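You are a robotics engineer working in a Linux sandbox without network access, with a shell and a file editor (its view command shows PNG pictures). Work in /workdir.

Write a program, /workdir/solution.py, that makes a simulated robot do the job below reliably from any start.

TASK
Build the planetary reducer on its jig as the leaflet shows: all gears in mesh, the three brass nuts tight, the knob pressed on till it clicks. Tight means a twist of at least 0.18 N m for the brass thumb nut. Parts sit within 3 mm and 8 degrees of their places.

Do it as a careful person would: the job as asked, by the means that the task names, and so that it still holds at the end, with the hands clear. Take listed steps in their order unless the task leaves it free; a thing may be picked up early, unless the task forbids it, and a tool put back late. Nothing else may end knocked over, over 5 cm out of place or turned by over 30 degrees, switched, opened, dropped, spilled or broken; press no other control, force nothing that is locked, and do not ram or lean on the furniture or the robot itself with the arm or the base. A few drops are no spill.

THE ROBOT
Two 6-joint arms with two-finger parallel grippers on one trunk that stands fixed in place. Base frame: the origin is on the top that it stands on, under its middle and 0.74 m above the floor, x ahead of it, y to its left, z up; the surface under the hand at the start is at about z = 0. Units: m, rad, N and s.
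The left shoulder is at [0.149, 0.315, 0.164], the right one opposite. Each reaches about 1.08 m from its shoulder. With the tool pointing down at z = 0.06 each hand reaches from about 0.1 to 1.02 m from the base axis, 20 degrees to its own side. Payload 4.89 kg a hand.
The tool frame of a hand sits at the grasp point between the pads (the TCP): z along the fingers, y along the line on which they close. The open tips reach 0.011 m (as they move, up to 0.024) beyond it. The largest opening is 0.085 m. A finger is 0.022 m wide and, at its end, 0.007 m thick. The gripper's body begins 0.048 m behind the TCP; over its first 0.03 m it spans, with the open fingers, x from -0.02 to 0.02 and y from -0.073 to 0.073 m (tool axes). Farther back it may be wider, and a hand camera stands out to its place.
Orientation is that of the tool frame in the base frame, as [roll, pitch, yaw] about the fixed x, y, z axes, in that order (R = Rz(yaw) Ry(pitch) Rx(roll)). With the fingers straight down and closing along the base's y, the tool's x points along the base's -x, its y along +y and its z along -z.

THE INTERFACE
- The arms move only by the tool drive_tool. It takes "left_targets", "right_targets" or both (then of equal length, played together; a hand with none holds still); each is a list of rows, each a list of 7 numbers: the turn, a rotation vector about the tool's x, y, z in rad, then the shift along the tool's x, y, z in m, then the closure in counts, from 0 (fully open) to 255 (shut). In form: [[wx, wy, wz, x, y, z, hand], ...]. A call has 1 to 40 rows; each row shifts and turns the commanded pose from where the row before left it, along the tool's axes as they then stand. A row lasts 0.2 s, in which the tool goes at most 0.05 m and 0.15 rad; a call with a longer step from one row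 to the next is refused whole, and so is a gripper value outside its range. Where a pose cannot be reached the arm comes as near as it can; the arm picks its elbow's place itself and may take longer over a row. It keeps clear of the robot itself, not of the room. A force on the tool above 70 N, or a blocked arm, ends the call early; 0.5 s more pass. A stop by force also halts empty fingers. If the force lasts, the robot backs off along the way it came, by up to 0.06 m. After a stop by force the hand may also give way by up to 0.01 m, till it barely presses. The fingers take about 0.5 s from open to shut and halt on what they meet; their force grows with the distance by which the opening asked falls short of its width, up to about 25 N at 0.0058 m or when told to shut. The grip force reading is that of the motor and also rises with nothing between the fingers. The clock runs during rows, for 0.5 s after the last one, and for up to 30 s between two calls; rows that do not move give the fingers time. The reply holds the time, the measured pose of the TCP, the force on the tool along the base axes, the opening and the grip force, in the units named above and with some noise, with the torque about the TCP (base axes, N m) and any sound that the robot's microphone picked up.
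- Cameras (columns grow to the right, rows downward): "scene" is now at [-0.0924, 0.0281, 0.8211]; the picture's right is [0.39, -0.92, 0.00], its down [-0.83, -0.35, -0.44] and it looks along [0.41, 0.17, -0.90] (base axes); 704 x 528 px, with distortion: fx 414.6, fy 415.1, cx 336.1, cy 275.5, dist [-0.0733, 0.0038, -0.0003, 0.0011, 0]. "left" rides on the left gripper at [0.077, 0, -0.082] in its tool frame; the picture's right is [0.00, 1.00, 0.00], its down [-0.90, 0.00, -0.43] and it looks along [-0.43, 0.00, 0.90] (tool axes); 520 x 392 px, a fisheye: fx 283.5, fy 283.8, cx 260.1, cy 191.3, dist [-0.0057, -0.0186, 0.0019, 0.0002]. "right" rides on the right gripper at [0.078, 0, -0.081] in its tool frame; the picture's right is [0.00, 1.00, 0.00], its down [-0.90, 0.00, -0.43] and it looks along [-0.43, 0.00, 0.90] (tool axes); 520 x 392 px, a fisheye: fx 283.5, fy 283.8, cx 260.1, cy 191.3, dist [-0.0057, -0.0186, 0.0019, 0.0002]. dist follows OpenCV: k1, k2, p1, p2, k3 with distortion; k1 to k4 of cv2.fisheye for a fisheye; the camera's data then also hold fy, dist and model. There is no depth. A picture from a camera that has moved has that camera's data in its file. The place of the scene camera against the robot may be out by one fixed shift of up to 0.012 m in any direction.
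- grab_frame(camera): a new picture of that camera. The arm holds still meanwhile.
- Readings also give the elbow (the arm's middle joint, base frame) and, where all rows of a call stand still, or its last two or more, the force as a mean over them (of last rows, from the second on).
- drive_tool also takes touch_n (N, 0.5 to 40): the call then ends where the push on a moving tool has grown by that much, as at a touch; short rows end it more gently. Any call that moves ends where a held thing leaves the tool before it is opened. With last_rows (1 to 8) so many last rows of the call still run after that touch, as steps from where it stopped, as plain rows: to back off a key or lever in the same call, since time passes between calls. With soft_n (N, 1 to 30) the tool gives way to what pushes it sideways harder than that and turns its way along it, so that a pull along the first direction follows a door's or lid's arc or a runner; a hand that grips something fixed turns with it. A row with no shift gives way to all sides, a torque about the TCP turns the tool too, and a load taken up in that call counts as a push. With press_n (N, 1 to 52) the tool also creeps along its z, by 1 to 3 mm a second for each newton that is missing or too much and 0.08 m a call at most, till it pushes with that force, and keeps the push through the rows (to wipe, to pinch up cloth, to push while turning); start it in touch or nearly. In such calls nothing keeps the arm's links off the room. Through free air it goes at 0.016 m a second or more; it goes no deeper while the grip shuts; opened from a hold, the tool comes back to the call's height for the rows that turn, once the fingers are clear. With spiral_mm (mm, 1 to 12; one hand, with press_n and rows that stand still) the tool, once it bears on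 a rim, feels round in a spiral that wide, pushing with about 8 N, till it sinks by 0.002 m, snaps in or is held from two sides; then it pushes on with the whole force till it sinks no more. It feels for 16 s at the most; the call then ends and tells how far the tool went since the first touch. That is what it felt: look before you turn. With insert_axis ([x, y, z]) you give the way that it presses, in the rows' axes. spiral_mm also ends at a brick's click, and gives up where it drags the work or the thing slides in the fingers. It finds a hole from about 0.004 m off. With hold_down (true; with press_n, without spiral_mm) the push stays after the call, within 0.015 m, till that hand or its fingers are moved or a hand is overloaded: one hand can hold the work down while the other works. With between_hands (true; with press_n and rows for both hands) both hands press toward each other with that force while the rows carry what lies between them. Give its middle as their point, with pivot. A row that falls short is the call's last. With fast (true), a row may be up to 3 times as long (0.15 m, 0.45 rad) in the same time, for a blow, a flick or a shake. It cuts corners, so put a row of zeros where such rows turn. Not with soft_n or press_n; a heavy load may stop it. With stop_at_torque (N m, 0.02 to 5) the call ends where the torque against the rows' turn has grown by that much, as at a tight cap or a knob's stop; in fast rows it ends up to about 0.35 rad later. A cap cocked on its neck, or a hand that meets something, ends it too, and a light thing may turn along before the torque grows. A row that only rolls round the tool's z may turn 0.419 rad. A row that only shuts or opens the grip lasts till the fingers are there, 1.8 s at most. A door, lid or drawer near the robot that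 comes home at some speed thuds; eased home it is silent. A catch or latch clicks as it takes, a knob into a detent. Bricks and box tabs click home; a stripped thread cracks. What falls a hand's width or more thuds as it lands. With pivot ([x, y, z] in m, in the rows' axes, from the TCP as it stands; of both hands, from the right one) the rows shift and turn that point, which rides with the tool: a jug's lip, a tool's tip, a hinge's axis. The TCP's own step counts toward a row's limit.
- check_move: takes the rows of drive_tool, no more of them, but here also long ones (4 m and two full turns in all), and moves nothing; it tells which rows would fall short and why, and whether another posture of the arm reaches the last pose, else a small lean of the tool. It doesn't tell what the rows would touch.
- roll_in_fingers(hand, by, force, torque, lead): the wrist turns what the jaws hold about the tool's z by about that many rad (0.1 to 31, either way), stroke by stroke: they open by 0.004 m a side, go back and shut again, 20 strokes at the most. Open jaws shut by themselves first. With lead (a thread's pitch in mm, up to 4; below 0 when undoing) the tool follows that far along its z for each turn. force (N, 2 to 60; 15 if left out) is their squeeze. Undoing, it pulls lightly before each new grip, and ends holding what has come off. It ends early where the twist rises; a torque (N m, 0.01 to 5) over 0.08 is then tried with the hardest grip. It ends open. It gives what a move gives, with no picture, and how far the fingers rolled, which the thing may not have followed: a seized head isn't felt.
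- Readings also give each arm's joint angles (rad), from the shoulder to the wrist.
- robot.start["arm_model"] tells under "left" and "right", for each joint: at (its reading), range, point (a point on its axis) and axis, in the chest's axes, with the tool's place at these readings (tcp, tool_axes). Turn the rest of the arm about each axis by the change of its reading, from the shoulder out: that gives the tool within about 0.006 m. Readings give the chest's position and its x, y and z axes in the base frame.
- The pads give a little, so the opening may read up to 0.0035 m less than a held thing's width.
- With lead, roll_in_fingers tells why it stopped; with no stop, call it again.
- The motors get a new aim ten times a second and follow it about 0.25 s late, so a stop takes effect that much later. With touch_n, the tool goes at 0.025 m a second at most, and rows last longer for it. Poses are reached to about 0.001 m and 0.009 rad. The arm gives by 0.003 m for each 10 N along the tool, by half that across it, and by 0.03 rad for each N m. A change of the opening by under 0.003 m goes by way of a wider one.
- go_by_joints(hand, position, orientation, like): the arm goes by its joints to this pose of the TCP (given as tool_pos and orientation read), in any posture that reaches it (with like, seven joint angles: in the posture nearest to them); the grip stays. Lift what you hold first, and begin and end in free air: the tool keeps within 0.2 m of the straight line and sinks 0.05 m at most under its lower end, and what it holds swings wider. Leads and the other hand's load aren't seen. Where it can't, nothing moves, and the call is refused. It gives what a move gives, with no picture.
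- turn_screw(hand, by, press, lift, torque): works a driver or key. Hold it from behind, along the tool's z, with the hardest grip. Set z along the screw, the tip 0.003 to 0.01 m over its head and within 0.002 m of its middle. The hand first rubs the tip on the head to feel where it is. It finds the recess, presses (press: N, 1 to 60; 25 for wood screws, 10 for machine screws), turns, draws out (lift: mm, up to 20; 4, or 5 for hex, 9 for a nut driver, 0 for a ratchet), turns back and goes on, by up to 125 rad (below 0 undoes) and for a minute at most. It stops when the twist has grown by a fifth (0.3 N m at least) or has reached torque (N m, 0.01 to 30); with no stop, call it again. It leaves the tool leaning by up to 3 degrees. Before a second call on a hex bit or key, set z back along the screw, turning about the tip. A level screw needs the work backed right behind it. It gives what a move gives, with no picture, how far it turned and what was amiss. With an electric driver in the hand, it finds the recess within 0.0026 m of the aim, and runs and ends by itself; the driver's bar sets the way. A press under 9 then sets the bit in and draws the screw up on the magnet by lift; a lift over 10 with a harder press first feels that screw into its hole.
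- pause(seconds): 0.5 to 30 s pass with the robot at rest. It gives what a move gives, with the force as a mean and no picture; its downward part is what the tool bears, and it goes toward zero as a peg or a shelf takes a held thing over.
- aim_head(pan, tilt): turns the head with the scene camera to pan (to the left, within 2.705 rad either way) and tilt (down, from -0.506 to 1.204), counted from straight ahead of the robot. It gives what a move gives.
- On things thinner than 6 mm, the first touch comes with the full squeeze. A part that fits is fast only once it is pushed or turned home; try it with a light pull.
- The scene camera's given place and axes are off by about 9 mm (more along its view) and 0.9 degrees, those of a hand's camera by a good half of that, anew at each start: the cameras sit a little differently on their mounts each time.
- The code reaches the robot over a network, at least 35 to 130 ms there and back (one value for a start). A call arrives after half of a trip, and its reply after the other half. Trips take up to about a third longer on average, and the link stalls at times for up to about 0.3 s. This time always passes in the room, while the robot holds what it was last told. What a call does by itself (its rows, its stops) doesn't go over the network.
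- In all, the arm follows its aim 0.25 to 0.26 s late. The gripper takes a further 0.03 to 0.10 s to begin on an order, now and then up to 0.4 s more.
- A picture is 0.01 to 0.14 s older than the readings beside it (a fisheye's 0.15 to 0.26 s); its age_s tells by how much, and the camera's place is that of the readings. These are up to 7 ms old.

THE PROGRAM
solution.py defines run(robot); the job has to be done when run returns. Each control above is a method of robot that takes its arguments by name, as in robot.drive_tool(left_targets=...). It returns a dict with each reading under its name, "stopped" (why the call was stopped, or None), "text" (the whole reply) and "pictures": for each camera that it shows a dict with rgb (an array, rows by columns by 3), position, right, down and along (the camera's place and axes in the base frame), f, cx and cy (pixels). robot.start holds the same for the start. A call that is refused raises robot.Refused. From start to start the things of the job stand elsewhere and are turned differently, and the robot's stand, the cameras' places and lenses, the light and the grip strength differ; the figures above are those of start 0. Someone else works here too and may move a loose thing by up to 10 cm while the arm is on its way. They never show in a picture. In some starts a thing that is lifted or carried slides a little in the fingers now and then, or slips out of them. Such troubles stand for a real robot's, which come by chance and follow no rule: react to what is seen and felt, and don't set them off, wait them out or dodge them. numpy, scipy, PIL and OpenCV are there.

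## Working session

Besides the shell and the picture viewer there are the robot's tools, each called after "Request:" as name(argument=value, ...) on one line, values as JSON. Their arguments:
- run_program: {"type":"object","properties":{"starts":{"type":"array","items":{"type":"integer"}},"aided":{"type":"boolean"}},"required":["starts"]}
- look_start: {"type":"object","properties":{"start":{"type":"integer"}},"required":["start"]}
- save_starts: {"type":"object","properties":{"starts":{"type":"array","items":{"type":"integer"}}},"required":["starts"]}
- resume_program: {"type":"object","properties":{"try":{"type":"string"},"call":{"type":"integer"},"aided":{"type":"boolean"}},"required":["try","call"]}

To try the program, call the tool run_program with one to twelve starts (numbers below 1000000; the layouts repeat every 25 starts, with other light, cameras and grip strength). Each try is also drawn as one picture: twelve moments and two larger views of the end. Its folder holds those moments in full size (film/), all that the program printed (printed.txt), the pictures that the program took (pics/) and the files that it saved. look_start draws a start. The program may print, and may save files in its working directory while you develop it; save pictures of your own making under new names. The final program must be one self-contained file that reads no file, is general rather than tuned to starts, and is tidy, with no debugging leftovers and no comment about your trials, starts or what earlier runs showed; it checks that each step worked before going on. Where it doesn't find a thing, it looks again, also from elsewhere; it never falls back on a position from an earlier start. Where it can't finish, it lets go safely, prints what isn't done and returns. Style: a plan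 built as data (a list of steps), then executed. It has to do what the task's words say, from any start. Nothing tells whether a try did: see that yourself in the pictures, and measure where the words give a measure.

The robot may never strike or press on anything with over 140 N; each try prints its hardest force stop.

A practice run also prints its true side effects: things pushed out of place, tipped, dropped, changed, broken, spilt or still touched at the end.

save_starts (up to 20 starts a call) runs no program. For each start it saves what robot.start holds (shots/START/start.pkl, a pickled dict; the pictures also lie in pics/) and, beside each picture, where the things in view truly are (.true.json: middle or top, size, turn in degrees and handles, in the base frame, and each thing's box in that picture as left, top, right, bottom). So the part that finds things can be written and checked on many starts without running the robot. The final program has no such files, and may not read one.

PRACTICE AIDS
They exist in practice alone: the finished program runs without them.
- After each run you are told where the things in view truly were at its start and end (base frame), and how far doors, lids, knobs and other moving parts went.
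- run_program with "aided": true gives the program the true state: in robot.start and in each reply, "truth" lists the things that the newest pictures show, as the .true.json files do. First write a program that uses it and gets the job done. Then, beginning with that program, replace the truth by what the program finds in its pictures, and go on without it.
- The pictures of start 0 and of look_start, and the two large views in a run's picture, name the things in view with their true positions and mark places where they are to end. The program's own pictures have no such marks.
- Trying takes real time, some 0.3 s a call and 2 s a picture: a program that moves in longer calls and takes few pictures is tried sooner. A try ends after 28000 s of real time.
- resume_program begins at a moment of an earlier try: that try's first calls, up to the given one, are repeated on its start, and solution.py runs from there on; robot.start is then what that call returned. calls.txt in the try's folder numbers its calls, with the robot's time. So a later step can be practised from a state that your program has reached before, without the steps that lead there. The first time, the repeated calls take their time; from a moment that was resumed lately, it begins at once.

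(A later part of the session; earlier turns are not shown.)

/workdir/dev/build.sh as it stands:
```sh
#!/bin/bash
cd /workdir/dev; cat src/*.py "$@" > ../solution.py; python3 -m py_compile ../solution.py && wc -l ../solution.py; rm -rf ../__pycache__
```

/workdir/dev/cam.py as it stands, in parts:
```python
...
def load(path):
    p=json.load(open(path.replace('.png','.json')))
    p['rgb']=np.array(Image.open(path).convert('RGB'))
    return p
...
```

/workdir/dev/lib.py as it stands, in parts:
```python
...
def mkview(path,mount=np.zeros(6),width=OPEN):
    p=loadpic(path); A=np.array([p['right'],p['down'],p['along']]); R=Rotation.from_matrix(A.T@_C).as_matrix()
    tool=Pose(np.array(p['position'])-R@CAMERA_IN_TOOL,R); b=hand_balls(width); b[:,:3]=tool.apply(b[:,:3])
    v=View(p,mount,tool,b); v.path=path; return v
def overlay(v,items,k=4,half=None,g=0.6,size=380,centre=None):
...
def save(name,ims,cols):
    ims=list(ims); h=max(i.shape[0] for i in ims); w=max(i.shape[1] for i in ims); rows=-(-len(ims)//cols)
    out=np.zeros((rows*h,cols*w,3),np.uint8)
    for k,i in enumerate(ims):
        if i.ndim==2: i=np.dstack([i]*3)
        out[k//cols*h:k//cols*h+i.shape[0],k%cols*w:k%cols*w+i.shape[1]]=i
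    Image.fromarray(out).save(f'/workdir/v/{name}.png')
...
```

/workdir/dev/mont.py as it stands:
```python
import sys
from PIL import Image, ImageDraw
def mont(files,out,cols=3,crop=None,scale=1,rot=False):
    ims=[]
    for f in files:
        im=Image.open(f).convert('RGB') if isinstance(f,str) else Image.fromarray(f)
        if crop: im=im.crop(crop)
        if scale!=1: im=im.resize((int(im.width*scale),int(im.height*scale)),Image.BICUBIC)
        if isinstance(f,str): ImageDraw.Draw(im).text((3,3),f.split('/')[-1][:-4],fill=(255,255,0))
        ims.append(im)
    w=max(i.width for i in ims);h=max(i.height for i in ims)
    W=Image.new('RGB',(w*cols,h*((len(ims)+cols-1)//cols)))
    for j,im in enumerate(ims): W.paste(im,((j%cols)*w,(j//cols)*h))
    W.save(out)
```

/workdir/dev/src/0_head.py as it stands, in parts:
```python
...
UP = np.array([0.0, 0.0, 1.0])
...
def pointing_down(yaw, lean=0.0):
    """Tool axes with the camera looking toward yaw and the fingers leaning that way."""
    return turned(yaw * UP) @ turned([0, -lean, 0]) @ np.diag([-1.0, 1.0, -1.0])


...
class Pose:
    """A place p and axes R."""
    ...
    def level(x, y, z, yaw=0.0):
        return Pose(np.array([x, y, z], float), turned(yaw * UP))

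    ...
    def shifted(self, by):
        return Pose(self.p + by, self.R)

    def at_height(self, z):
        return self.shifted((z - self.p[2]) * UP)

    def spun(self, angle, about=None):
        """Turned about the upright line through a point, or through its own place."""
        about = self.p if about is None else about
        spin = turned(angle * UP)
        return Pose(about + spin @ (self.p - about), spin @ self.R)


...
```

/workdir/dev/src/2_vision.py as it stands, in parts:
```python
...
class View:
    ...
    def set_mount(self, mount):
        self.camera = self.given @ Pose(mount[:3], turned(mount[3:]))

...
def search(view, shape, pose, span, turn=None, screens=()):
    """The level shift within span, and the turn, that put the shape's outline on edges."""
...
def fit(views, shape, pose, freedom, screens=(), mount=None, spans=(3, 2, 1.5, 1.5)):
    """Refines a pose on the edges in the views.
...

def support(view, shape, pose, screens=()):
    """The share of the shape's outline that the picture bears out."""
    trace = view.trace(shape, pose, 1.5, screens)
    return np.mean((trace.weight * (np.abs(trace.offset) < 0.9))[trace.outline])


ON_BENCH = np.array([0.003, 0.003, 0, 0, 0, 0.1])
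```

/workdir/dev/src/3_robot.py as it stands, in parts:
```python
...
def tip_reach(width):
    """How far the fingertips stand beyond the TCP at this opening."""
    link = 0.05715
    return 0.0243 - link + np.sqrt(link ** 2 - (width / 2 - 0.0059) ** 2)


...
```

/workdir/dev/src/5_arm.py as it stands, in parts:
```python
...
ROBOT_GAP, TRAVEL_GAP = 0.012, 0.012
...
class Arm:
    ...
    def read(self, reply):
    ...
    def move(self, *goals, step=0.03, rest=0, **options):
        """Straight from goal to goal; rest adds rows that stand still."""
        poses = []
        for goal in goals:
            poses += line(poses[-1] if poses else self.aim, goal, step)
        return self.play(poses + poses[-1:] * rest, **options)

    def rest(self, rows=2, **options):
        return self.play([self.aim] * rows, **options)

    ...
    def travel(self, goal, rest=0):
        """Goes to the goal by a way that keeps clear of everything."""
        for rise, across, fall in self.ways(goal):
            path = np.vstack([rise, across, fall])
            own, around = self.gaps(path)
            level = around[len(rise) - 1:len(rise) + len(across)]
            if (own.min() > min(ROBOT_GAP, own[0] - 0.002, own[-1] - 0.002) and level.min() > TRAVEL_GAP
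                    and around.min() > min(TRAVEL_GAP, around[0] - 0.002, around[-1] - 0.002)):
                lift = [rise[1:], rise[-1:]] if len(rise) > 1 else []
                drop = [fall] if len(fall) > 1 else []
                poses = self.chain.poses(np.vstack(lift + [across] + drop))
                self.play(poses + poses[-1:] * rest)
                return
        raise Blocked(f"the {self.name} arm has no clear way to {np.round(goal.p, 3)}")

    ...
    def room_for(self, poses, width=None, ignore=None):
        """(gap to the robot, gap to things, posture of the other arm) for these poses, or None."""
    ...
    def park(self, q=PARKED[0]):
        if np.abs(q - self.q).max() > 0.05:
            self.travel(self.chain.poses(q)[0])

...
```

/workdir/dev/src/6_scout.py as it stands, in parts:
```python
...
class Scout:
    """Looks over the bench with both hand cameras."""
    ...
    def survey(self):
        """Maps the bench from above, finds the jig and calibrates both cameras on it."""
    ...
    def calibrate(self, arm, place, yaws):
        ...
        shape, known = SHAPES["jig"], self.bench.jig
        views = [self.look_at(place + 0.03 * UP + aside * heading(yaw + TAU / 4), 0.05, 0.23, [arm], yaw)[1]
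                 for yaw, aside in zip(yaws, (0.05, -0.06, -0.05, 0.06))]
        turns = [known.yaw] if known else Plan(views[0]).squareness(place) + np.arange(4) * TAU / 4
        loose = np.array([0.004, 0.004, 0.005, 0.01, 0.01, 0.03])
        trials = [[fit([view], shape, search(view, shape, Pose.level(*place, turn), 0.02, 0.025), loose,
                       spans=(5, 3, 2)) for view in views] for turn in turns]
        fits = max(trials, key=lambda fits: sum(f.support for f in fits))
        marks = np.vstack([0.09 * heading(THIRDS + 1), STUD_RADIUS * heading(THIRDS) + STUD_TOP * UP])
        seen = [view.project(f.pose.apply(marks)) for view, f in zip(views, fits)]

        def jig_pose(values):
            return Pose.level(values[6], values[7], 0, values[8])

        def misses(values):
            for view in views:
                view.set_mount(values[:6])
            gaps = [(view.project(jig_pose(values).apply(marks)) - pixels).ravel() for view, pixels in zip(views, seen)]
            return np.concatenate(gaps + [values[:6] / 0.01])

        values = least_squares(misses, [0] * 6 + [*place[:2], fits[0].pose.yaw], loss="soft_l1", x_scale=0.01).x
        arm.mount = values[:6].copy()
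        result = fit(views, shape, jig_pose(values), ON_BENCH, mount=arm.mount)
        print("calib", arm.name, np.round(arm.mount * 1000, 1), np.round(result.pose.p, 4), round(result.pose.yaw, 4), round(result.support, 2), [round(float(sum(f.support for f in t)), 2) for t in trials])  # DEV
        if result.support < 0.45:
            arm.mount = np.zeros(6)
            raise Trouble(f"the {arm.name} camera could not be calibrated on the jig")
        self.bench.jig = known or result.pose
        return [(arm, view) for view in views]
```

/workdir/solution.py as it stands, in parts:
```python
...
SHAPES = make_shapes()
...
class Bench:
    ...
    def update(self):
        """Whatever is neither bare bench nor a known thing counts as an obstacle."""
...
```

View /workdir/start0/pics/000_scene.png

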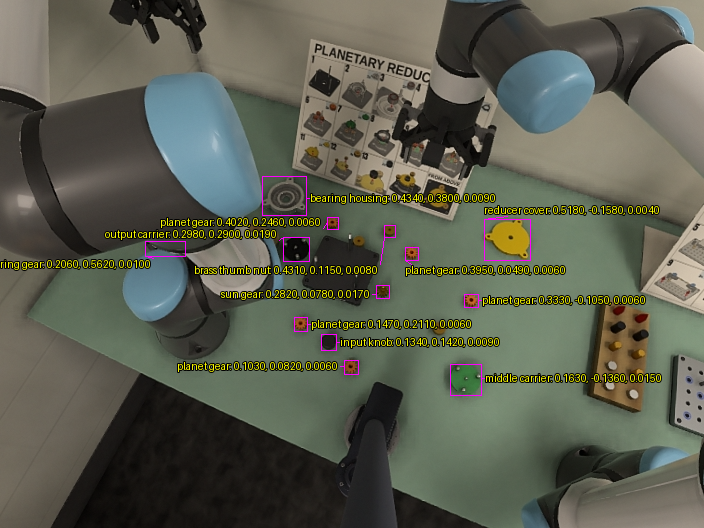

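View /workdir/v/leaf.png

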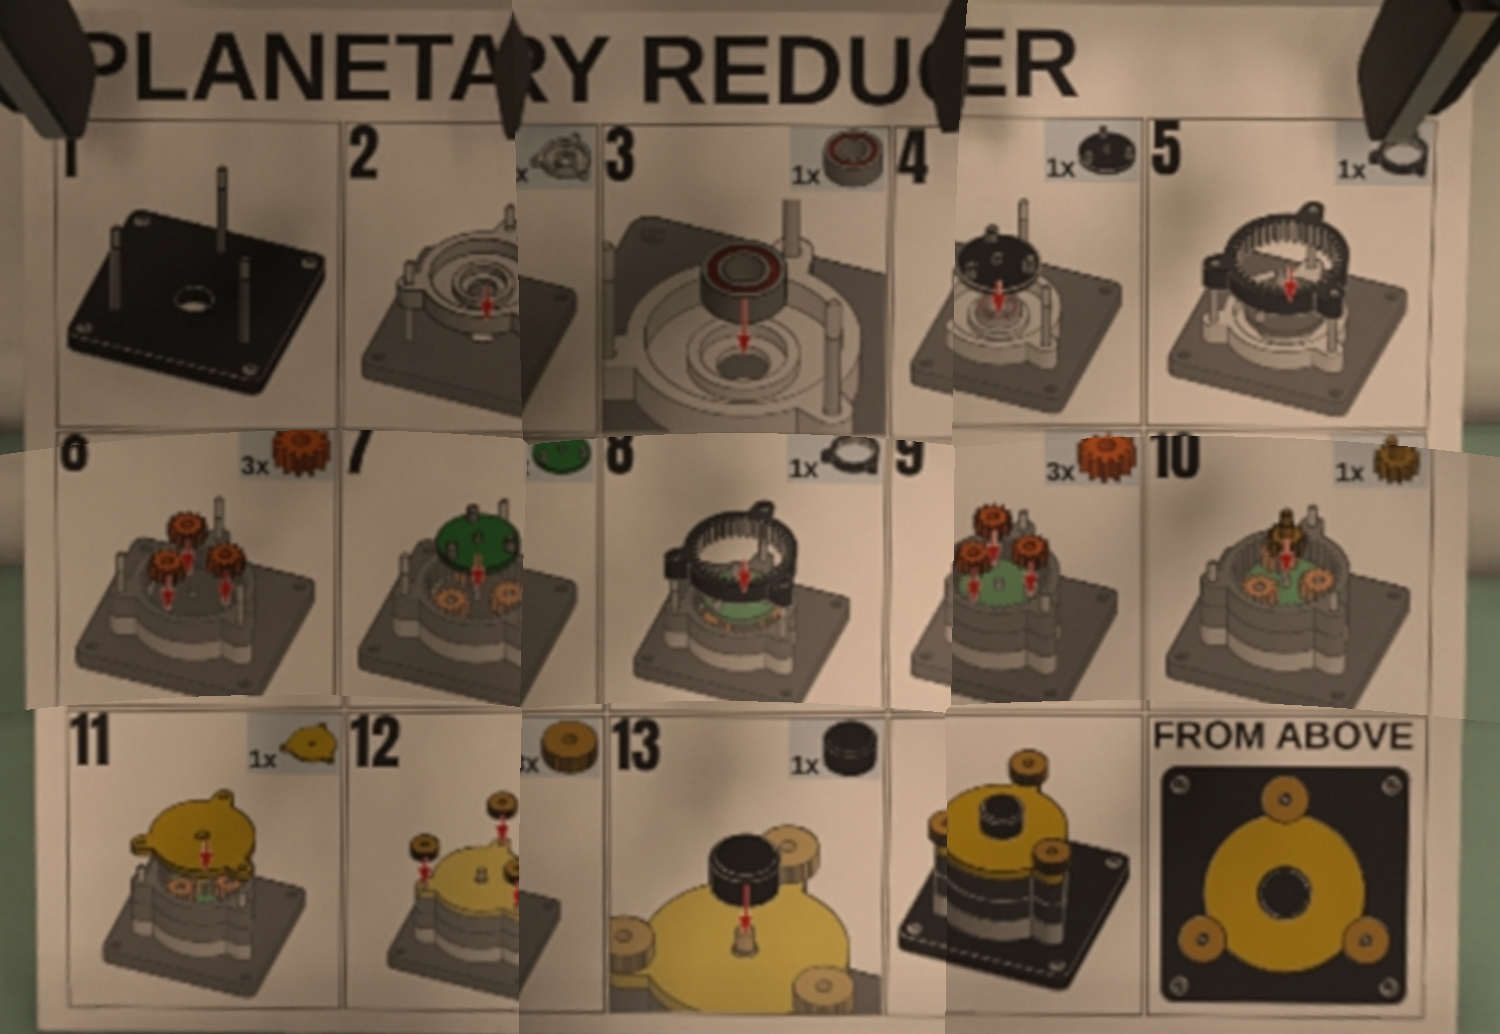

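```bash
cd /workdir; cat > dev/t_noise.py <<'EOF'
def run(robot):
    S=Scout(robot); S.survey(); A=S.right; J=S.bench.jig
    def err(): 
        return np.r_[(A.at.p-A.aim.p)*1000, np.degrees(Rotation.from_matrix(A.at.R@A.aim.R.T).as_rotvec())]
    def show(tag,E): print(tag,' | '.join(' '.join('%.1f'%x for x in e[:3])+' r'+' '.join('%.1f'%x for x in e[3:]) for e in E))
    A.opening=0.0
    P=Pose(J.p+[0.0,0.0,0.15],pointing_down(1.3)); A.travel(P,rest=3)
    E=[]
    for i in range(3): A.rest(3); E.append(err())
    show('rest',E); E=[]
    for i in range(6): A.move(A.aim.shifted(-0.001*UP),rest=2); E.append(err())
    show('z1',E); E=[]
    for i in range(6): A.move(A.aim.shifted([0.0002,0,0]),rest=2); E.append(err())
    show('x.2',E); E=[]
    for i in range(6): A.move(A.aim.spun(0.002),rest=2); E.append(err())
    show('yaw.1',E); E=[]
    for i in range(4): A.move(A.aim.shifted(-0.004*UP),step=0.001,touch_n=3); E.append(err())
    show('touch',E); E=[]
    A.move(P,rest=2)
    for i in range(4):
        a=A.aim; A.rest(3,press_n=2); E.append(np.r_[(A.at.p-a.p)*1000,np.degrees(Rotation.from_matrix(A.at.R@a.R.T).as_rotvec())])
    show('press',E); print(A.said[:600]); E=[]
    A.move(P,rest=2)
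    for i in range(4):
        A.move(A.aim.shifted(-0.004*UP),step=0.001,soft_n=2); E.append(np.r_[(A.at.p-P.p)*1000,np.degrees(Rotation.from_matrix(A.at.R@P.R.T).as_rotvec())])
    show('soft',E)
    for name,pt,z in (('jig',J.p+[-0.0,0.035,0],0.014),('bench',np.array([0.32,-0.08,0]),0.0)):
        P=Pose(pt+(z+0.008+tip_reach(0))*UP,pointing_down(1.3)); A.travel(P,rest=2)
        for k in range(2):
            r=A.move(P.shifted(-0.014*UP),step=0.001,touch_n=3)
            print(name,r,'tip z %.2f'%((A.at.p[2]-tip_reach(0))*1000),A.force,A.width)
            if k==0: print(A.said[:400])
            A.rest(4); print('  rest tip z %.2f'%((A.at.p[2]-tip_reach(0))*1000),A.force)
            A.rest(5,press_n=5); print('  press tip z %.2f'%((A.at.p[2]-tip_reach(0))*1000),A.force)
            A.move(P,rest=2)
        A.move(P.at_height(0.15))
EOF
dev/build.sh t_noise.py
```

```text
1090 ../solution.py
```

Request:
run_program(starts=[7])

```text
start 7: the program crashed; ended at 101 s after 33 calls; force stops 0; side effects: none; picture: runs/011_start7/film.png
truly, at the start (base frame, m): bearing housing middle [0.419, 0.248, 0.009], turned 155.0 degrees; ball bearing middle [0.188, 0.145, 0.007], turned -128.0 degrees; output carrier middle [0.109, 0.036, 0.019], turned 161.0 degrees; middle carrier middle [0.358, -0.304, 0.015], turned -1.0 degrees; sun gear middle [0.435, 0.088, 0.017], turned -108.0 degrees; reducer cover middle [0.422, -0.183, 0.004], turned 135.0 degrees; ring gear middle [0.533, 0.439, 0.01], turned -83.0 degrees; planet gear middle [0.388, 0.007, 0.006], turned -36.0 degrees; planet gear middle [0.313, -0.17, 0.006], turned -161.0 degrees; planet gear middle [0.457, 0.008, 0.006], turned 124.0 degrees; ring gear middle [0.282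, 0.417, 0.01], turned -108.0 degrees; planet gear middle [0.255, -0.168, 0.006], turned 66.0 degrees; planet gear middle [0.428, -0.293, 0.006], turned 10.0 degrees; planet gear middle [0.246, -0.271, 0.006], turned -4.0 degrees; input knob middle [0.182, -0.062, 0.009], turned -138.0 degrees; brass thumb nut middle [0.297, 0.177, 0.008], turned -95.0 degrees
truly, at the end (base frame, m): bearing housing middle [0.419, 0.248, 0.009], turned 155.0 degrees; ball bearing middle [0.188, 0.145, 0.007], turned -128.0 degrees; output carrier middle [0.109, 0.036, 0.019], turned 161.0 degrees; middle carrier middle [0.358, -0.304, 0.015], turned -1.0 degrees; sun gear middle [0.435, 0.088, 0.017], turned -108.0 degrees; reducer cover middle [0.422, -0.183, 0.004], turned 135.0 degrees; ring gear middle [0.533, 0.439, 0.01], turned -83.0 degrees; planet gear middle [0.388, 0.007, 0.006], turned -36.0 degrees; planet gear middle [0.313, -0.17, 0.006], turned -161.0 degrees; planet gear middle [0.457, 0.008, 0.006], turned 124.0 degrees; ring gear middle [0.282, 0.417, 0.01], turned -108.0 degrees; planet gear middle [0.255, -0.168, 0.006], turned 66.0 degrees; planet gear middle [0.428, -0.293, 0.006], turned 10.0 degrees; planet gear middle [0.246, -0.271, 0.006], turned -4.0 degrees; input knob middle [0.182, -0.062, 0.009], turned -138.0 degrees; brass thumb nut middle [0.297, 0.177, 0.008], turned -95.0 degrees
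calib right [ -3.2  -9.4  -5.6 -17.6   3.4   2. ] [0.2923 0.0797 0.    ] -0.0012 0.67 [3.13, 1.43, 1.26, 1.43]
calib left [ -0.1  -1.3  -0.4 -11.9   3.5  -1.4] [0.2934 0.0791 0.    ] 0.0018 0.83 [2.65]
Traceback (most recent call last):
  File "solution.py", line 1061, in run
    P=Pose(J.p+[0.0,0.0,0.15],pointing_down(1.3)); A.travel(P,rest=3)
                                                   ~~~~~~~~^^^^^^^^^^
  File "solution.py", line 908, in travel
    self.play(poses + poses[-1:] * rest)
    ~~~~~~~~~^^^^^^^^^^^^^^^^^^^^^^^^^^^
  File "solution.py", line 835, in play
    raise Blocked("the arm fell short of its aim")
<run_path>.Blocked: the arm fell short of its aim
```

```bash
cd /workdir; tail -4 runs/011_start7/calls.txt | cut -c1-700; ls runs/011_start7/pics | tr '\n' ' '
```

```text
30 83.6 s grab_frame
31 88.2 s drive_tool
32 88.2 s grab_frame
33 100.7 s drive_tool
000_left.json 000_left.png 000_right.json 000_right.png 000_scene.json 000_scene.png 002_left.json 002_left.png 005_left.json 005_left.png 007_left.json 007_left.png 010_right.json 010_right.png 012_right.json 012_right.png 015_right.json 015_right.png 017_right.json 017_right.png 020_right.json 020_right.png 023_right.json 023_right.png 025_right.json 025_right.png 028_right.json 028_right.png 032_right.json 032_right.png 037_left.json 037_left.png 039_left.json 039_left.png 042_left.json 042_left.png 
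```

View /workdir/runs/011_start7/film.png

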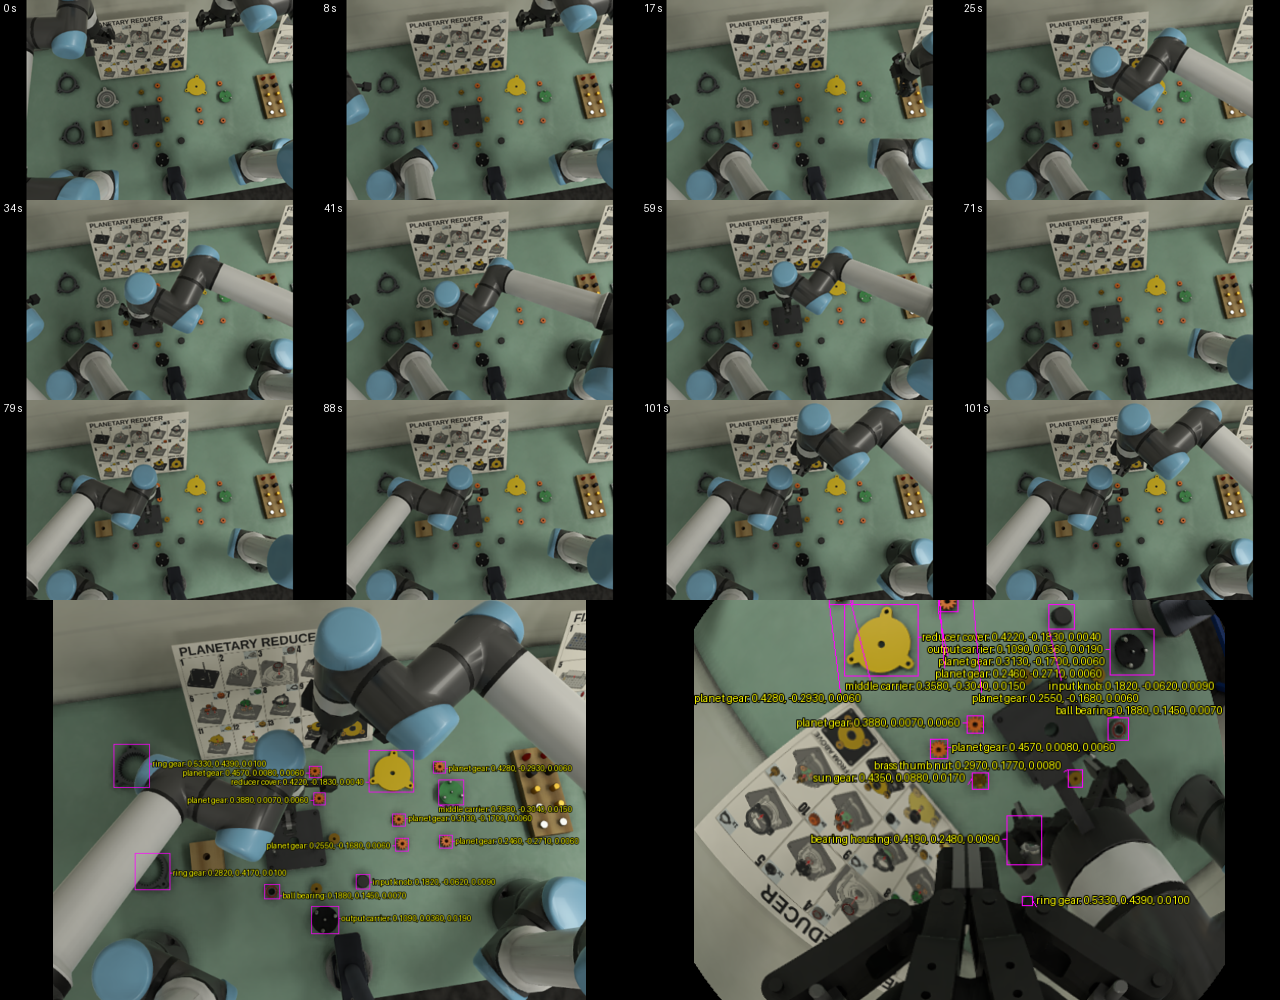

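```bash
cd /workdir/dev; cat > /tmp/c1.py <<'EOF'
from lib import *
V=[mkview(f'/workdir/runs/011_start7/pics/{n:03d}_right.png') for n in (23,25,28,32)]
S=SHAPES['jig']
for m0 in ([-3.2,-9.4,-5.6,-17.6,3.4,2.],[-2.6,-6.2,-9.1,-11.7,1.1,-0.3]):
    m=np.array(m0)/1000
    for v in V: v.set_mount(m)
    for it in range(3):
        r=fit(V,S,Pose.level(.2923,.0797,0,0),ON_BENCH,mount=m); print(np.round(m*1000,1),np.round(r.pose.p,4),round(r.support,2))
place=np.array([.292,.08,0])
for v in V: v.set_mount(np.zeros(6))
loose = np.array([0.004, 0.004, 0.005, 0.01, 0.01, 0.03])
F=[fit([v],S,search(v,S,Pose.level(*place,0),0.02,0.025),loose,spans=(5,3,2)) for v in V]
for f in F: print(np.round(f.pose.p,4),round(f.pose.tilt,3),round(f.support,2))
save('a',[overlay(v,[(S,f.pose)],size=330) for v,f in zip(V,F)],4)
EOF
PYTHONPATH=. python3 /tmp/c1.py
```

```text
Traceback (most recent call last):
  File "/tmp/c1.py", line 1, in <module>
    from lib import *
  File "/workdir/dev/lib.py", line 4, in <module>
    for _f in sorted(glob.glob('/workdir/dev/src/*.py')): exec(compile(open(_f).read(),_f,'exec'))
                                                          ~~~~^^^^^^^^^^^^^^^^^^^^^^^^^^^^^^^^^^^^
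  File "/workdir/dev/src/0_head.py", line 12, in <module>
    import cv2
ModuleNotFoundError: No module named 'cv2'
```

```bash
cd /workdir/dev; echo $PYTHONPATH; cat > /workdir/dev/py <<'EOF'
#!/bin/bash
cd /workdir/dev; PYTHONPATH=/workdir/dev:$PYTHONPATH PYTHONDONTWRITEBYTECODE=1 python3 "$@"
EOF
chmod +x py; ./py /tmp/c1.py
```

```text
[ -3.2  -9.5  -5.6 -17.9   3.3   1.8] [0.2923 0.0797 0.    ] 0.67
[ -3.2  -9.6  -5.6 -18.1   3.5   1.8] [0.2923 0.0797 0.    ] 0.67
[ -3.3  -9.5  -5.6 -18.    3.6   1.9] [0.2923 0.0797 0.    ] 0.67
[ -2.8  -4.7 -13.1 -12.5   1.4   1.4] [0.2924 0.0798 0.    ] 0.91
[ -2.8  -4.7 -13.1 -12.5   1.4   1.4] [0.2924 0.0798 0.    ] 0.91
[ -2.8  -4.7 -13.1 -12.5   1.4   1.4] [0.2924 0.0798 0.    ] 0.91
[ 0.2988  0.082  -0.0028] 0.012 0.75
[ 0.2899  0.0864 -0.0026] 0.013 0.78
[ 0.2861  0.0777 -0.0099] 0.016 0.93
[ 0.2945  0.073  -0.0017] 0.016 0.71
```

```bash
cd /workdir/dev; python3 - <<'EOF'
import re
p='src/6_scout.py'; s=open(p).read()
old=s[s.index("        loose = np.array([0.004"):s.index("        marks = np.vstack")]
new='''        loose = np.array([0.004, 0.004, 0.005, 0.01, 0.01, 0.03])

        def rough_fit(view, turn):
            starts = [Pose.level(*place[:2], z, turn) for z in (-0.014, -0.007, 0, 0.007, 0.014)]
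            return likeliest(fit([view], shape, search(view, shape, start, 0.02, 0.025), loose, spans=(4, 3, 2))
                             for start in starts)

        turn = likeliest(rough_fit(view, turn) for view in views[:2] for turn in turns).pose.yaw
        fits = [rough_fit(view, turn) for view in views]
'''
s=s.replace(old,new)
s=s.replace(", [round(float(sum(f.support for f in t)), 2) for t in trials])  # DEV",", np.round([f.support for f in fits], 2))  # DEV")
open(p,'w').write(s)
p='src/2_vision.py'; s=open(p).read()
s=s.replace('''def support(view''','''def likeliest(fits):
    return max(fits, key=lambda fit: fit.support)


def support(view''')
open(p,'w').write(s)
p='src/5_arm.py'; s=open(p).read()
s=s.replace("if (own.min() > min(ROBOT_GAP, own[0] - 0.002, own[-1] - 0.002) and","if (own.min() > min(ROBOT_GAP - 0.002, own[0] - 0.002) and")
open(p,'w').write(s)
EOF
sed -i 's/    A.opening=0.0/    S.left.park(); A.opening=0.0/' t_noise.py; ./build.sh t_noise.py
```

```text
1099 ../solution.py
```

Request:
run_program(starts=[7])

```text
start 7: the program crashed; ended at 162 s after 70 calls; force stops 1, the hardest at 70 N; side effects: none; picture: runs/012_start7/film.png
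truly, at the start (base frame, m): bearing housing middle [0.419, 0.248, 0.009], turned 155.0 degrees; ball bearing middle [0.188, 0.145, 0.007], turned -128.0 degrees; output carrier middle [0.109, 0.036, 0.019], turned 161.0 degrees; middle carrier middle [0.358, -0.304, 0.015], turned -1.0 degrees; sun gear middle [0.435, 0.088, 0.017], turned -108.0 degrees; reducer cover middle [0.422, -0.183, 0.004], turned 135.0 degrees; ring gear middle [0.533, 0.439, 0.01], turned -83.0 degrees; planet gear middle [0.388, 0.007, 0.006], turned -36.0 degrees; planet gear middle [0.313, -0.17, 0.006], turned -161.0 degrees; planet gear middle [0.457, 0.008, 0.006], turned 124.0 degrees; ring gear middle [0.282, 0.417, 0.01], turned -108.0 degrees; planet gear middle [0.255, -0.168, 0.006], turned 66.0 degrees; planet gear middle [0.428, -0.293, 0.006], turned 10.0 degrees; planet gear middle [0.246, -0.271, 0.006], turned -4.0 degrees; input knob middle [0.182, -0.062, 0.009], turned -138.0 degrees; brass thumb nut middle [0.297, 0.177, 0.008], turned -95.0 degrees
truly, at the end (base frame, m): bearing housing middle [0.419, 0.248, 0.009], turned 155.0 degrees; ball bearing middle [0.188, 0.145, 0.007], turned -128.0 degrees; output carrier middle [0.109, 0.036, 0.019], turned 161.0 degrees; sun gear middle [0.435, 0.088, 0.017], turned -108.0 degrees; reducer cover middle [0.422, -0.183, 0.004], turned 135.0 degrees; ring gear middle [0.533, 0.439, 0.01], turned -83.0 degrees; planet gear middle [0.388, 0.007, 0.006], turned -36.0 degrees; planet gear middle [0.313, -0.17, 0.006], turned -161.0 degrees; planet gear middle [0.457, 0.008, 0.006], turned 124.0 degrees; ring gear middle [0.282, 0.417, 0.01], turned -108.0 degrees; planet gear middle [0.255, -0.168, 0.006], turned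 66.0 degrees; planet gear middle [0.428, -0.293, 0.006], turned 10.0 degrees; planet gear middle [0.246, -0.271, 0.006], turned -4.0 degrees; input knob middle [0.182, -0.062, 0.009], turned -138.0 degrees; brass thumb nut middle [0.297, 0.177, 0.008], turned -95.0 degrees; brass thumb nut middle [0.18, 0.044, 0.008], turned -95.0 degrees
89 0.    ] 0.0005 0.79 [0.9  0.8  0.94]
rest -1.3 -0.4 -0.9 r0.1 -0.1 -0.1 | -1.3 -0.4 -0.9 r0.1 -0.1 -0.1 | -1.3 -0.4 -0.9 r0.1 -0.1 -0.2
z1 -1.5 -0.2 -1.2 r0.1 -0.1 -0.2 | -1.5 -0.2 -0.2 r0.1 -0.1 -0.2 | -0.6 -0.3 -0.0 r0.1 -0.1 -0.2 | -0.5 -0.5 -0.3 r0.1 -0.1 -0.2 | -0.4 -0.4 -0.3 r0.1 -0.1 -0.2 | -0.4 -0.5 -0.0 r0.1 -0.1 -0.2
x.2 -0.6 -0.5 -0.0 r0.1 -0.1 -0.2 | -0.8 -0.5 -0.0 r0.1 -0.1 -0.2 | -0.4 0.3 -0.3 r0.1 -0.1 -0.2 | -0.6 0.3 -0.3 r0.1 -0.1 -0.2 | -0.8 0.3 -0.3 r0.1 -0.1 -0.2 | 0.3 -0.0 -1.1 r0.1 -0.1 -0.2
yaw.1 -0.9 0.3 -1.0 r0.1 -0.1 0.3 | -0.9 0.3 -1.0 r0.1 -0.1 0.1 | 0.1 0.2 -1.1 r0.1 -0.1 0.0 | -0.8 0.4 -1.2 r0.1 -0.1 -0.1 | -0.8 0.4 -1.2 r0.1 -0.1 0.3 | -1.0 0.2 -0.3 r0.1 -0.1 0.2
touch 0.1 0.1 -0.5 r0.1 -0.1 0.2 | 0.1 -0.0 -0.3 r0.1 -0.1 0.2 | -0.4 0.2 -0.1 r0.1 -0.1 0.2 | -0.5 0.2 -0.6 r0.1 -0.1 0.2
press -0.9 -0.6 -2.7 r0.0 -0.1 0.4 | 0.1 0.0 -2.2 r0.0 0.0 0.0 | -0.2 0.1 -2.4 r0.0 0.0 0.0 | 0.1 0.0 -2.4 r0.0 0.0 0.0
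time: 152.3
left_tool_pos: [0.3156, 0.3823, 0.6714]
left_orientation: [-3.14, -0.002, -2.744]
left_wrist_force: [-0.4, 0.2, 0.3]
left_mean force: [-0.08, -0.24, 0.22]
left_wrist_torque: [0.01, 0.01, 0.01]
left_grip_width: 0.085
left_grip_force: 0.0
left_joint angles: [-0.401, -0.202, 0.0, 0.757, 0.553, 1.569, -0.003]
left_elbow: [-0.0155, 0.3812, 0.5799]
right_tool_pos: [0.2916, 0.0792, 0.1403]
right_orientation: [-3.14, 0.001, -1.834]
right_wrist_force: [0.2, 0.7, 0.5]
right_mean force: [0.16, -0.24, 0.13]
right_wrist_torque: [-0.01, 0.01, 0.0]
right_grip_width: 0.0
right_grip_force: 20.9
rig
soft 0.0 0.6 -4.0 r0.1 -0.1 -0.1 | -0.3 0.7 -7.5 r0.1 -0.1 -0.1 | -0.4 0.7 -12.1 r-0.0 -0.1 -0.1 | -0.4 0.6 -15.7 r0.1 -0.1 -0.1
Traceback (most recent call last):
  File "solution.py", line 1091, in run
    P=Pose(pt+(z+0.008+tip_reach(0))*UP,pointing_down(1.3)); A.travel(P,rest=2)
                                                             ~~~~~~~~^^^^^^^^^^
  File "solution.py", line 912, in travel
    self.play(poses + poses[-1:] * rest)
    ~~~~~~~~~^^^^^^^^^^^^^^^^^^^^^^^^^^^
  File "solution.py", line 834, in play
    raise Blocked(stop)
<run_path>.Blocked: stopped in row 9 (right hand): the force on the tool passed its limit at 70 N (the readings are from after the stop); the commanded pose is now the measured one
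```

```bash
cd /workdir/dev; cat > harness.py <<'EOF'


# ======== DEV HARNESS
import pickle, io, zlib, base64, time, traceback
STATE = None
class Logged:
    def __init__(s, robot, n0=0):
        s._r, s.start, s.Refused, s.n, s.log, s.t = robot, robot.start, robot.Refused, n0, open('log.txt', 'w'), 0
    def __getattr__(s, name):
        f = getattr(s._r, name)
        def call(**kw):
            r = f(**kw); s.n += 1; s.t = r.get('time', s.t)
            o = {k: (len(v) if 'targets' in k else v) for k, v in kw.items()}
            h = 'left' if 'left_targets' in kw or kw.get('hand') == 'left' or kw.get('camera') == 'left' else 'right'
            if name == 'grab_frame':
                s.log.write(f'{s.n} pic {h}\n'); return r
            extra = [l for l in r['text'].split('\n') if not l.startswith(('left_', 'right_', 'time', 'chest', 'head'))]
            s.log.write(f"{s.n} t{r.get('time')} {name if name != 'drive_tool' else ''} {o} p{np.round(np.array(r[h+'_tool_pos'])*1000,1).tolist()} o{np.round(np.degrees(r[h+'_orientation']),1).tolist()} F{r.get(h+'_mean force', r[h+'_wrist_force'])} T{r[h+'_wrist_torque']} w{r[h+'_grip_width']} {' / '.join(extra)}\n".replace('_targets', '').replace("'", '').replace(', ', ' ')); s.log.flush()
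            return r
        return call
def note(*a):
    ROBOT.log.write('   # ' + ' '.join(str(np.round(x, 4)) if isinstance(x, (float, np.ndarray)) else str(x) for x in a) + '\n'); ROBOT.log.flush()
def checkpoint(obj, tag):
    class P(pickle.Pickler):
        def persistent_id(s, o):
            if o is ROBOT: return 'ROBOT'
            if isinstance(o, type) and globals().get(o.__name__) is o and o.__module__ == Pose.__module__: return o.__name__
            if isinstance(o, Shape): return 'shape:' + next(k for k in SHAPES if SHAPES[k] is o)
            if isinstance(o, View) or (isinstance(o, np.ndarray) and o.size > 100000 and o.dtype != bool): return 'None'
    b = io.BytesIO(); P(b).dump((ROBOT.n, obj))
    open(f'state_{tag}.b64', 'w').write(str(ROBOT.n) + '\n' + base64.b64encode(zlib.compress(b.getvalue())).decode())
    note('checkpoint', tag)
def restore():
    class U(pickle.Unpickler):
        def persistent_load(s, k): return None if k == 'None' else SHAPES[k[6:]] if k.startswith('shape:') else globals()[k]
    ROBOT.n, obj = U(io.BytesIO(zlib.decompress(base64.b64decode(STATE)))).load()
    return obj
def begin(robot):
    global ROBOT
    ROBOT = Logged(robot)
    return ROBOT
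EOF
cat > build.sh <<'EOF'
#!/bin/bash
# build.sh [tail.py [state file]]
cd /workdir/dev
if [ -z "$1" ]; then cat src/*.py | grep -v '# DEV$' > ../solution.py; else
cat src/*.py harness.py "$1" > ../solution.py
if [ -n "$2" ]; then echo "STATE = '$(tail -1 ../runs/$2)'" >> ../solution.py; echo "resume at call $(head -1 ../runs/$2)"; fi; fi
python3 -m py_compile ../solution.py && wc -l ../solution.py; rm -rf ../__pycache__
EOF
python3 - <<'EOF'
p='src/5_arm.py'; s=open(p).read()
s=s.replace("around.min() > min(TRAVEL_GAP, around[0] - 0.002, around[-1] - 0.002)):","around.min() > min(TRAVEL_GAP, around[0] - 0.002, max(around[-1] - 0.002, 0))):")
open(p,'w').write(s)
EOF
cat > t_noise.py <<'EOF'
def run(robot):
    robot=begin(robot)
    if STATE: S=restore(); S.bench.update()
    else: S=Scout(robot); S.survey(); S.left.park(); checkpoint(S,'survey')
    A=S.right; J=S.bench.jig; D=[]
    def rec(tag): D.append((tag,A.aim.p,A.aim.R,A.at.p,A.at.R))
    def keep(goal,**o):
        A.move(goal,**o); A.aim=goal
    A.opening=0.0
    P=Pose(J.p+[0.0,0.0,0.2],pointing_down(1.3)); A.travel(P,rest=3); rng=np.random.default_rng(1)
    for tag,o in (('plain',{}),('soft',{'soft_n':10}),('touch',{'touch_n':5}),('torque',{'stop_at_torque':1}),('plain',{})):
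        for i in range(10):
            keep(P.shifted(rng.uniform(-.003,.003,3)).spun(rng.uniform(-.03,.03)),rest=2,**o); rec(tag)
    for i in range(8):
        g=P.shifted(rng.uniform(-.003,.003,3)).spun(rng.uniform(-.03,.03)).at_height(A.aim.p[2]); keep(g,rest=1,press_n=1); A.aim=g.at_height(A.at.p[2]); rec('press')
    pickle.dump(D,open('noise.pkl','wb'))
    for name,pt,z in (('jig',J.p+[0.04,-0.05,0],0.014),('bench',np.array([0.32,-0.08,0]),0.0)):
        P=Pose(pt+(z+0.008+tip_reach(0))*UP,pointing_down(0.6)); print(A.room_for([P])); 
        try: A.travel(P,rest=2)
        except Blocked as e: print(e); continue
        for k in range(2):
            r=A.move(P.shifted(-0.014*UP),step=0.001,touch_n=3)
            print(name,r,'tip z %.2f'%((A.at.p[2]-tip_reach(0))*1000),A.force,A.width)
            A.rest(4); print('  rest tip z %.2f'%((A.at.p[2]-tip_reach(0))*1000),A.force)
            A.rest(5,press_n=5); print('  press tip z %.2f'%((A.at.p[2]-tip_reach(0))*1000),A.force)
            A.move(P,rest=2)
        A.move(P.at_height(0.15))
EOF
./build.sh t_noise.py
```

```text
1131 ../solution.py
```

Request:
run_program(starts=[7])

```text
start 7: the program ran to its end; ended at 226 s after 112 calls; force stops 0; side effects: none; picture: runs/013_start7/film.png
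truly, at the start (base frame, m): bearing housing middle [0.419, 0.248, 0.009], turned 155.0 degrees; ball bearing middle [0.188, 0.145, 0.007], turned -128.0 degrees; output carrier middle [0.109, 0.036, 0.019], turned 161.0 degrees; middle carrier middle [0.358, -0.304, 0.015], turned -1.0 degrees; sun gear middle [0.435, 0.088, 0.017], turned -108.0 degrees; reducer cover middle [0.422, -0.183, 0.004], turned 135.0 degrees; ring gear middle [0.533, 0.439, 0.01], turned -83.0 degrees; planet gear middle [0.388, 0.007, 0.006], turned -36.0 degrees; planet gear middle [0.313, -0.17, 0.006], turned -161.0 degrees; planet gear middle [0.457, 0.008, 0.006], turned 124.0 degrees; ring gear middle [0.282, 0.417, 0.01], turned -108.0 degrees; planet gear middle [0.255, -0.168, 0.006], turned 66.0 degrees; planet gear middle [0.428, -0.293, 0.006], turned 10.0 degrees; planet gear middle [0.246, -0.271, 0.006], turned -4.0 degrees; input knob middle [0.182, -0.062, 0.009], turned -138.0 degrees; brass thumb nut middle [0.297, 0.177, 0.008], turned -95.0 degrees
truly, at the end (base frame, m): bearing housing middle [0.419, 0.248, 0.009], turned 155.0 degrees; ball bearing middle [0.188, 0.145, 0.007], turned -128.0 degrees; output carrier middle [0.109, 0.036, 0.019], turned 161.0 degrees; middle carrier middle [0.358, -0.304, 0.015], turned -1.0 degrees; sun gear middle [0.435, 0.088, 0.017], turned -108.0 degrees; reducer cover middle [0.422, -0.183, 0.004], turned 135.0 degrees; ring gear middle [0.533, 0.439, 0.01], turned -83.0 degrees; planet gear middle [0.388, 0.007, 0.006], turned -36.0 degrees; planet gear middle [0.313, -0.17, 0.006], turned -161.0 degrees; planet gear middle [0.457, 0.008, 0.006], turned 124.0 degrees; ring gear middle [0.282, 0.417, 0.01], turned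 -108.0 degrees; planet gear middle [0.255, -0.168, 0.006], turned 66.0 degrees; planet gear middle [0.428, -0.293, 0.006], turned 10.0 degrees; planet gear middle [0.246, -0.271, 0.006], turned -4.0 degrees; input knob middle [0.182, -0.062, 0.009], turned -138.0 degrees; brass thumb nut middle [0.297, 0.177, 0.008], turned -95.0 degrees
calib right [ -3.3  -4.4 -13.2 -11.3   3.2  -1.1] [0.2925 0.0797 0.    ] 0.0011 0.91 [0.91 0.96 0.93 0.9 ]
calib left [  0.4  -1.2  -0.5 -11.1   0.8   2.9] [0.2935 0.0792 0.    ] -0.0035 0.81 [0.9  0.8  0.95]
(np.float64(0.11185045782767719), np.float64(0.008000000000000179), array([[-0.4  , -0.202,  0.756,  0.552,  1.569,  0.   ]]))
jig True tip z 13.91 [1.3 0.6 0.8] 0.0
  rest tip z 13.91 [ 0.1  0.8 -0.3]
  press tip z 13.91 [-2.1  0.1  5.6]
jig True tip z 14.01 [ 0.  -0.8  1.1] 0.0
  rest tip z 14.01 [-0.5  0.2  0. ]
  press tip z 14.01 [-1.  -0.9  5.8]
(np.float64(0.11185045782767702), np.float64(0.04678856821074752), array([[-0.4  , -0.202,  0.756,  0.552,  1.569,  0.   ]]))
bench True tip z 0.01 [-0.5 -0.4  1.3] 0.0
  rest tip z -0.09 [-0.2 -0.1 -0.2]
  press tip z -0.09 [-0.6 -1.2  5.4]
bench True tip z -0.09 [1.2 0.3 1.2] 0.0
  rest tip z -0.09 [ 0.1 -0.2 -0.1]
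  press tip z -0.09 [-0.3 -0.3  3. ]
```

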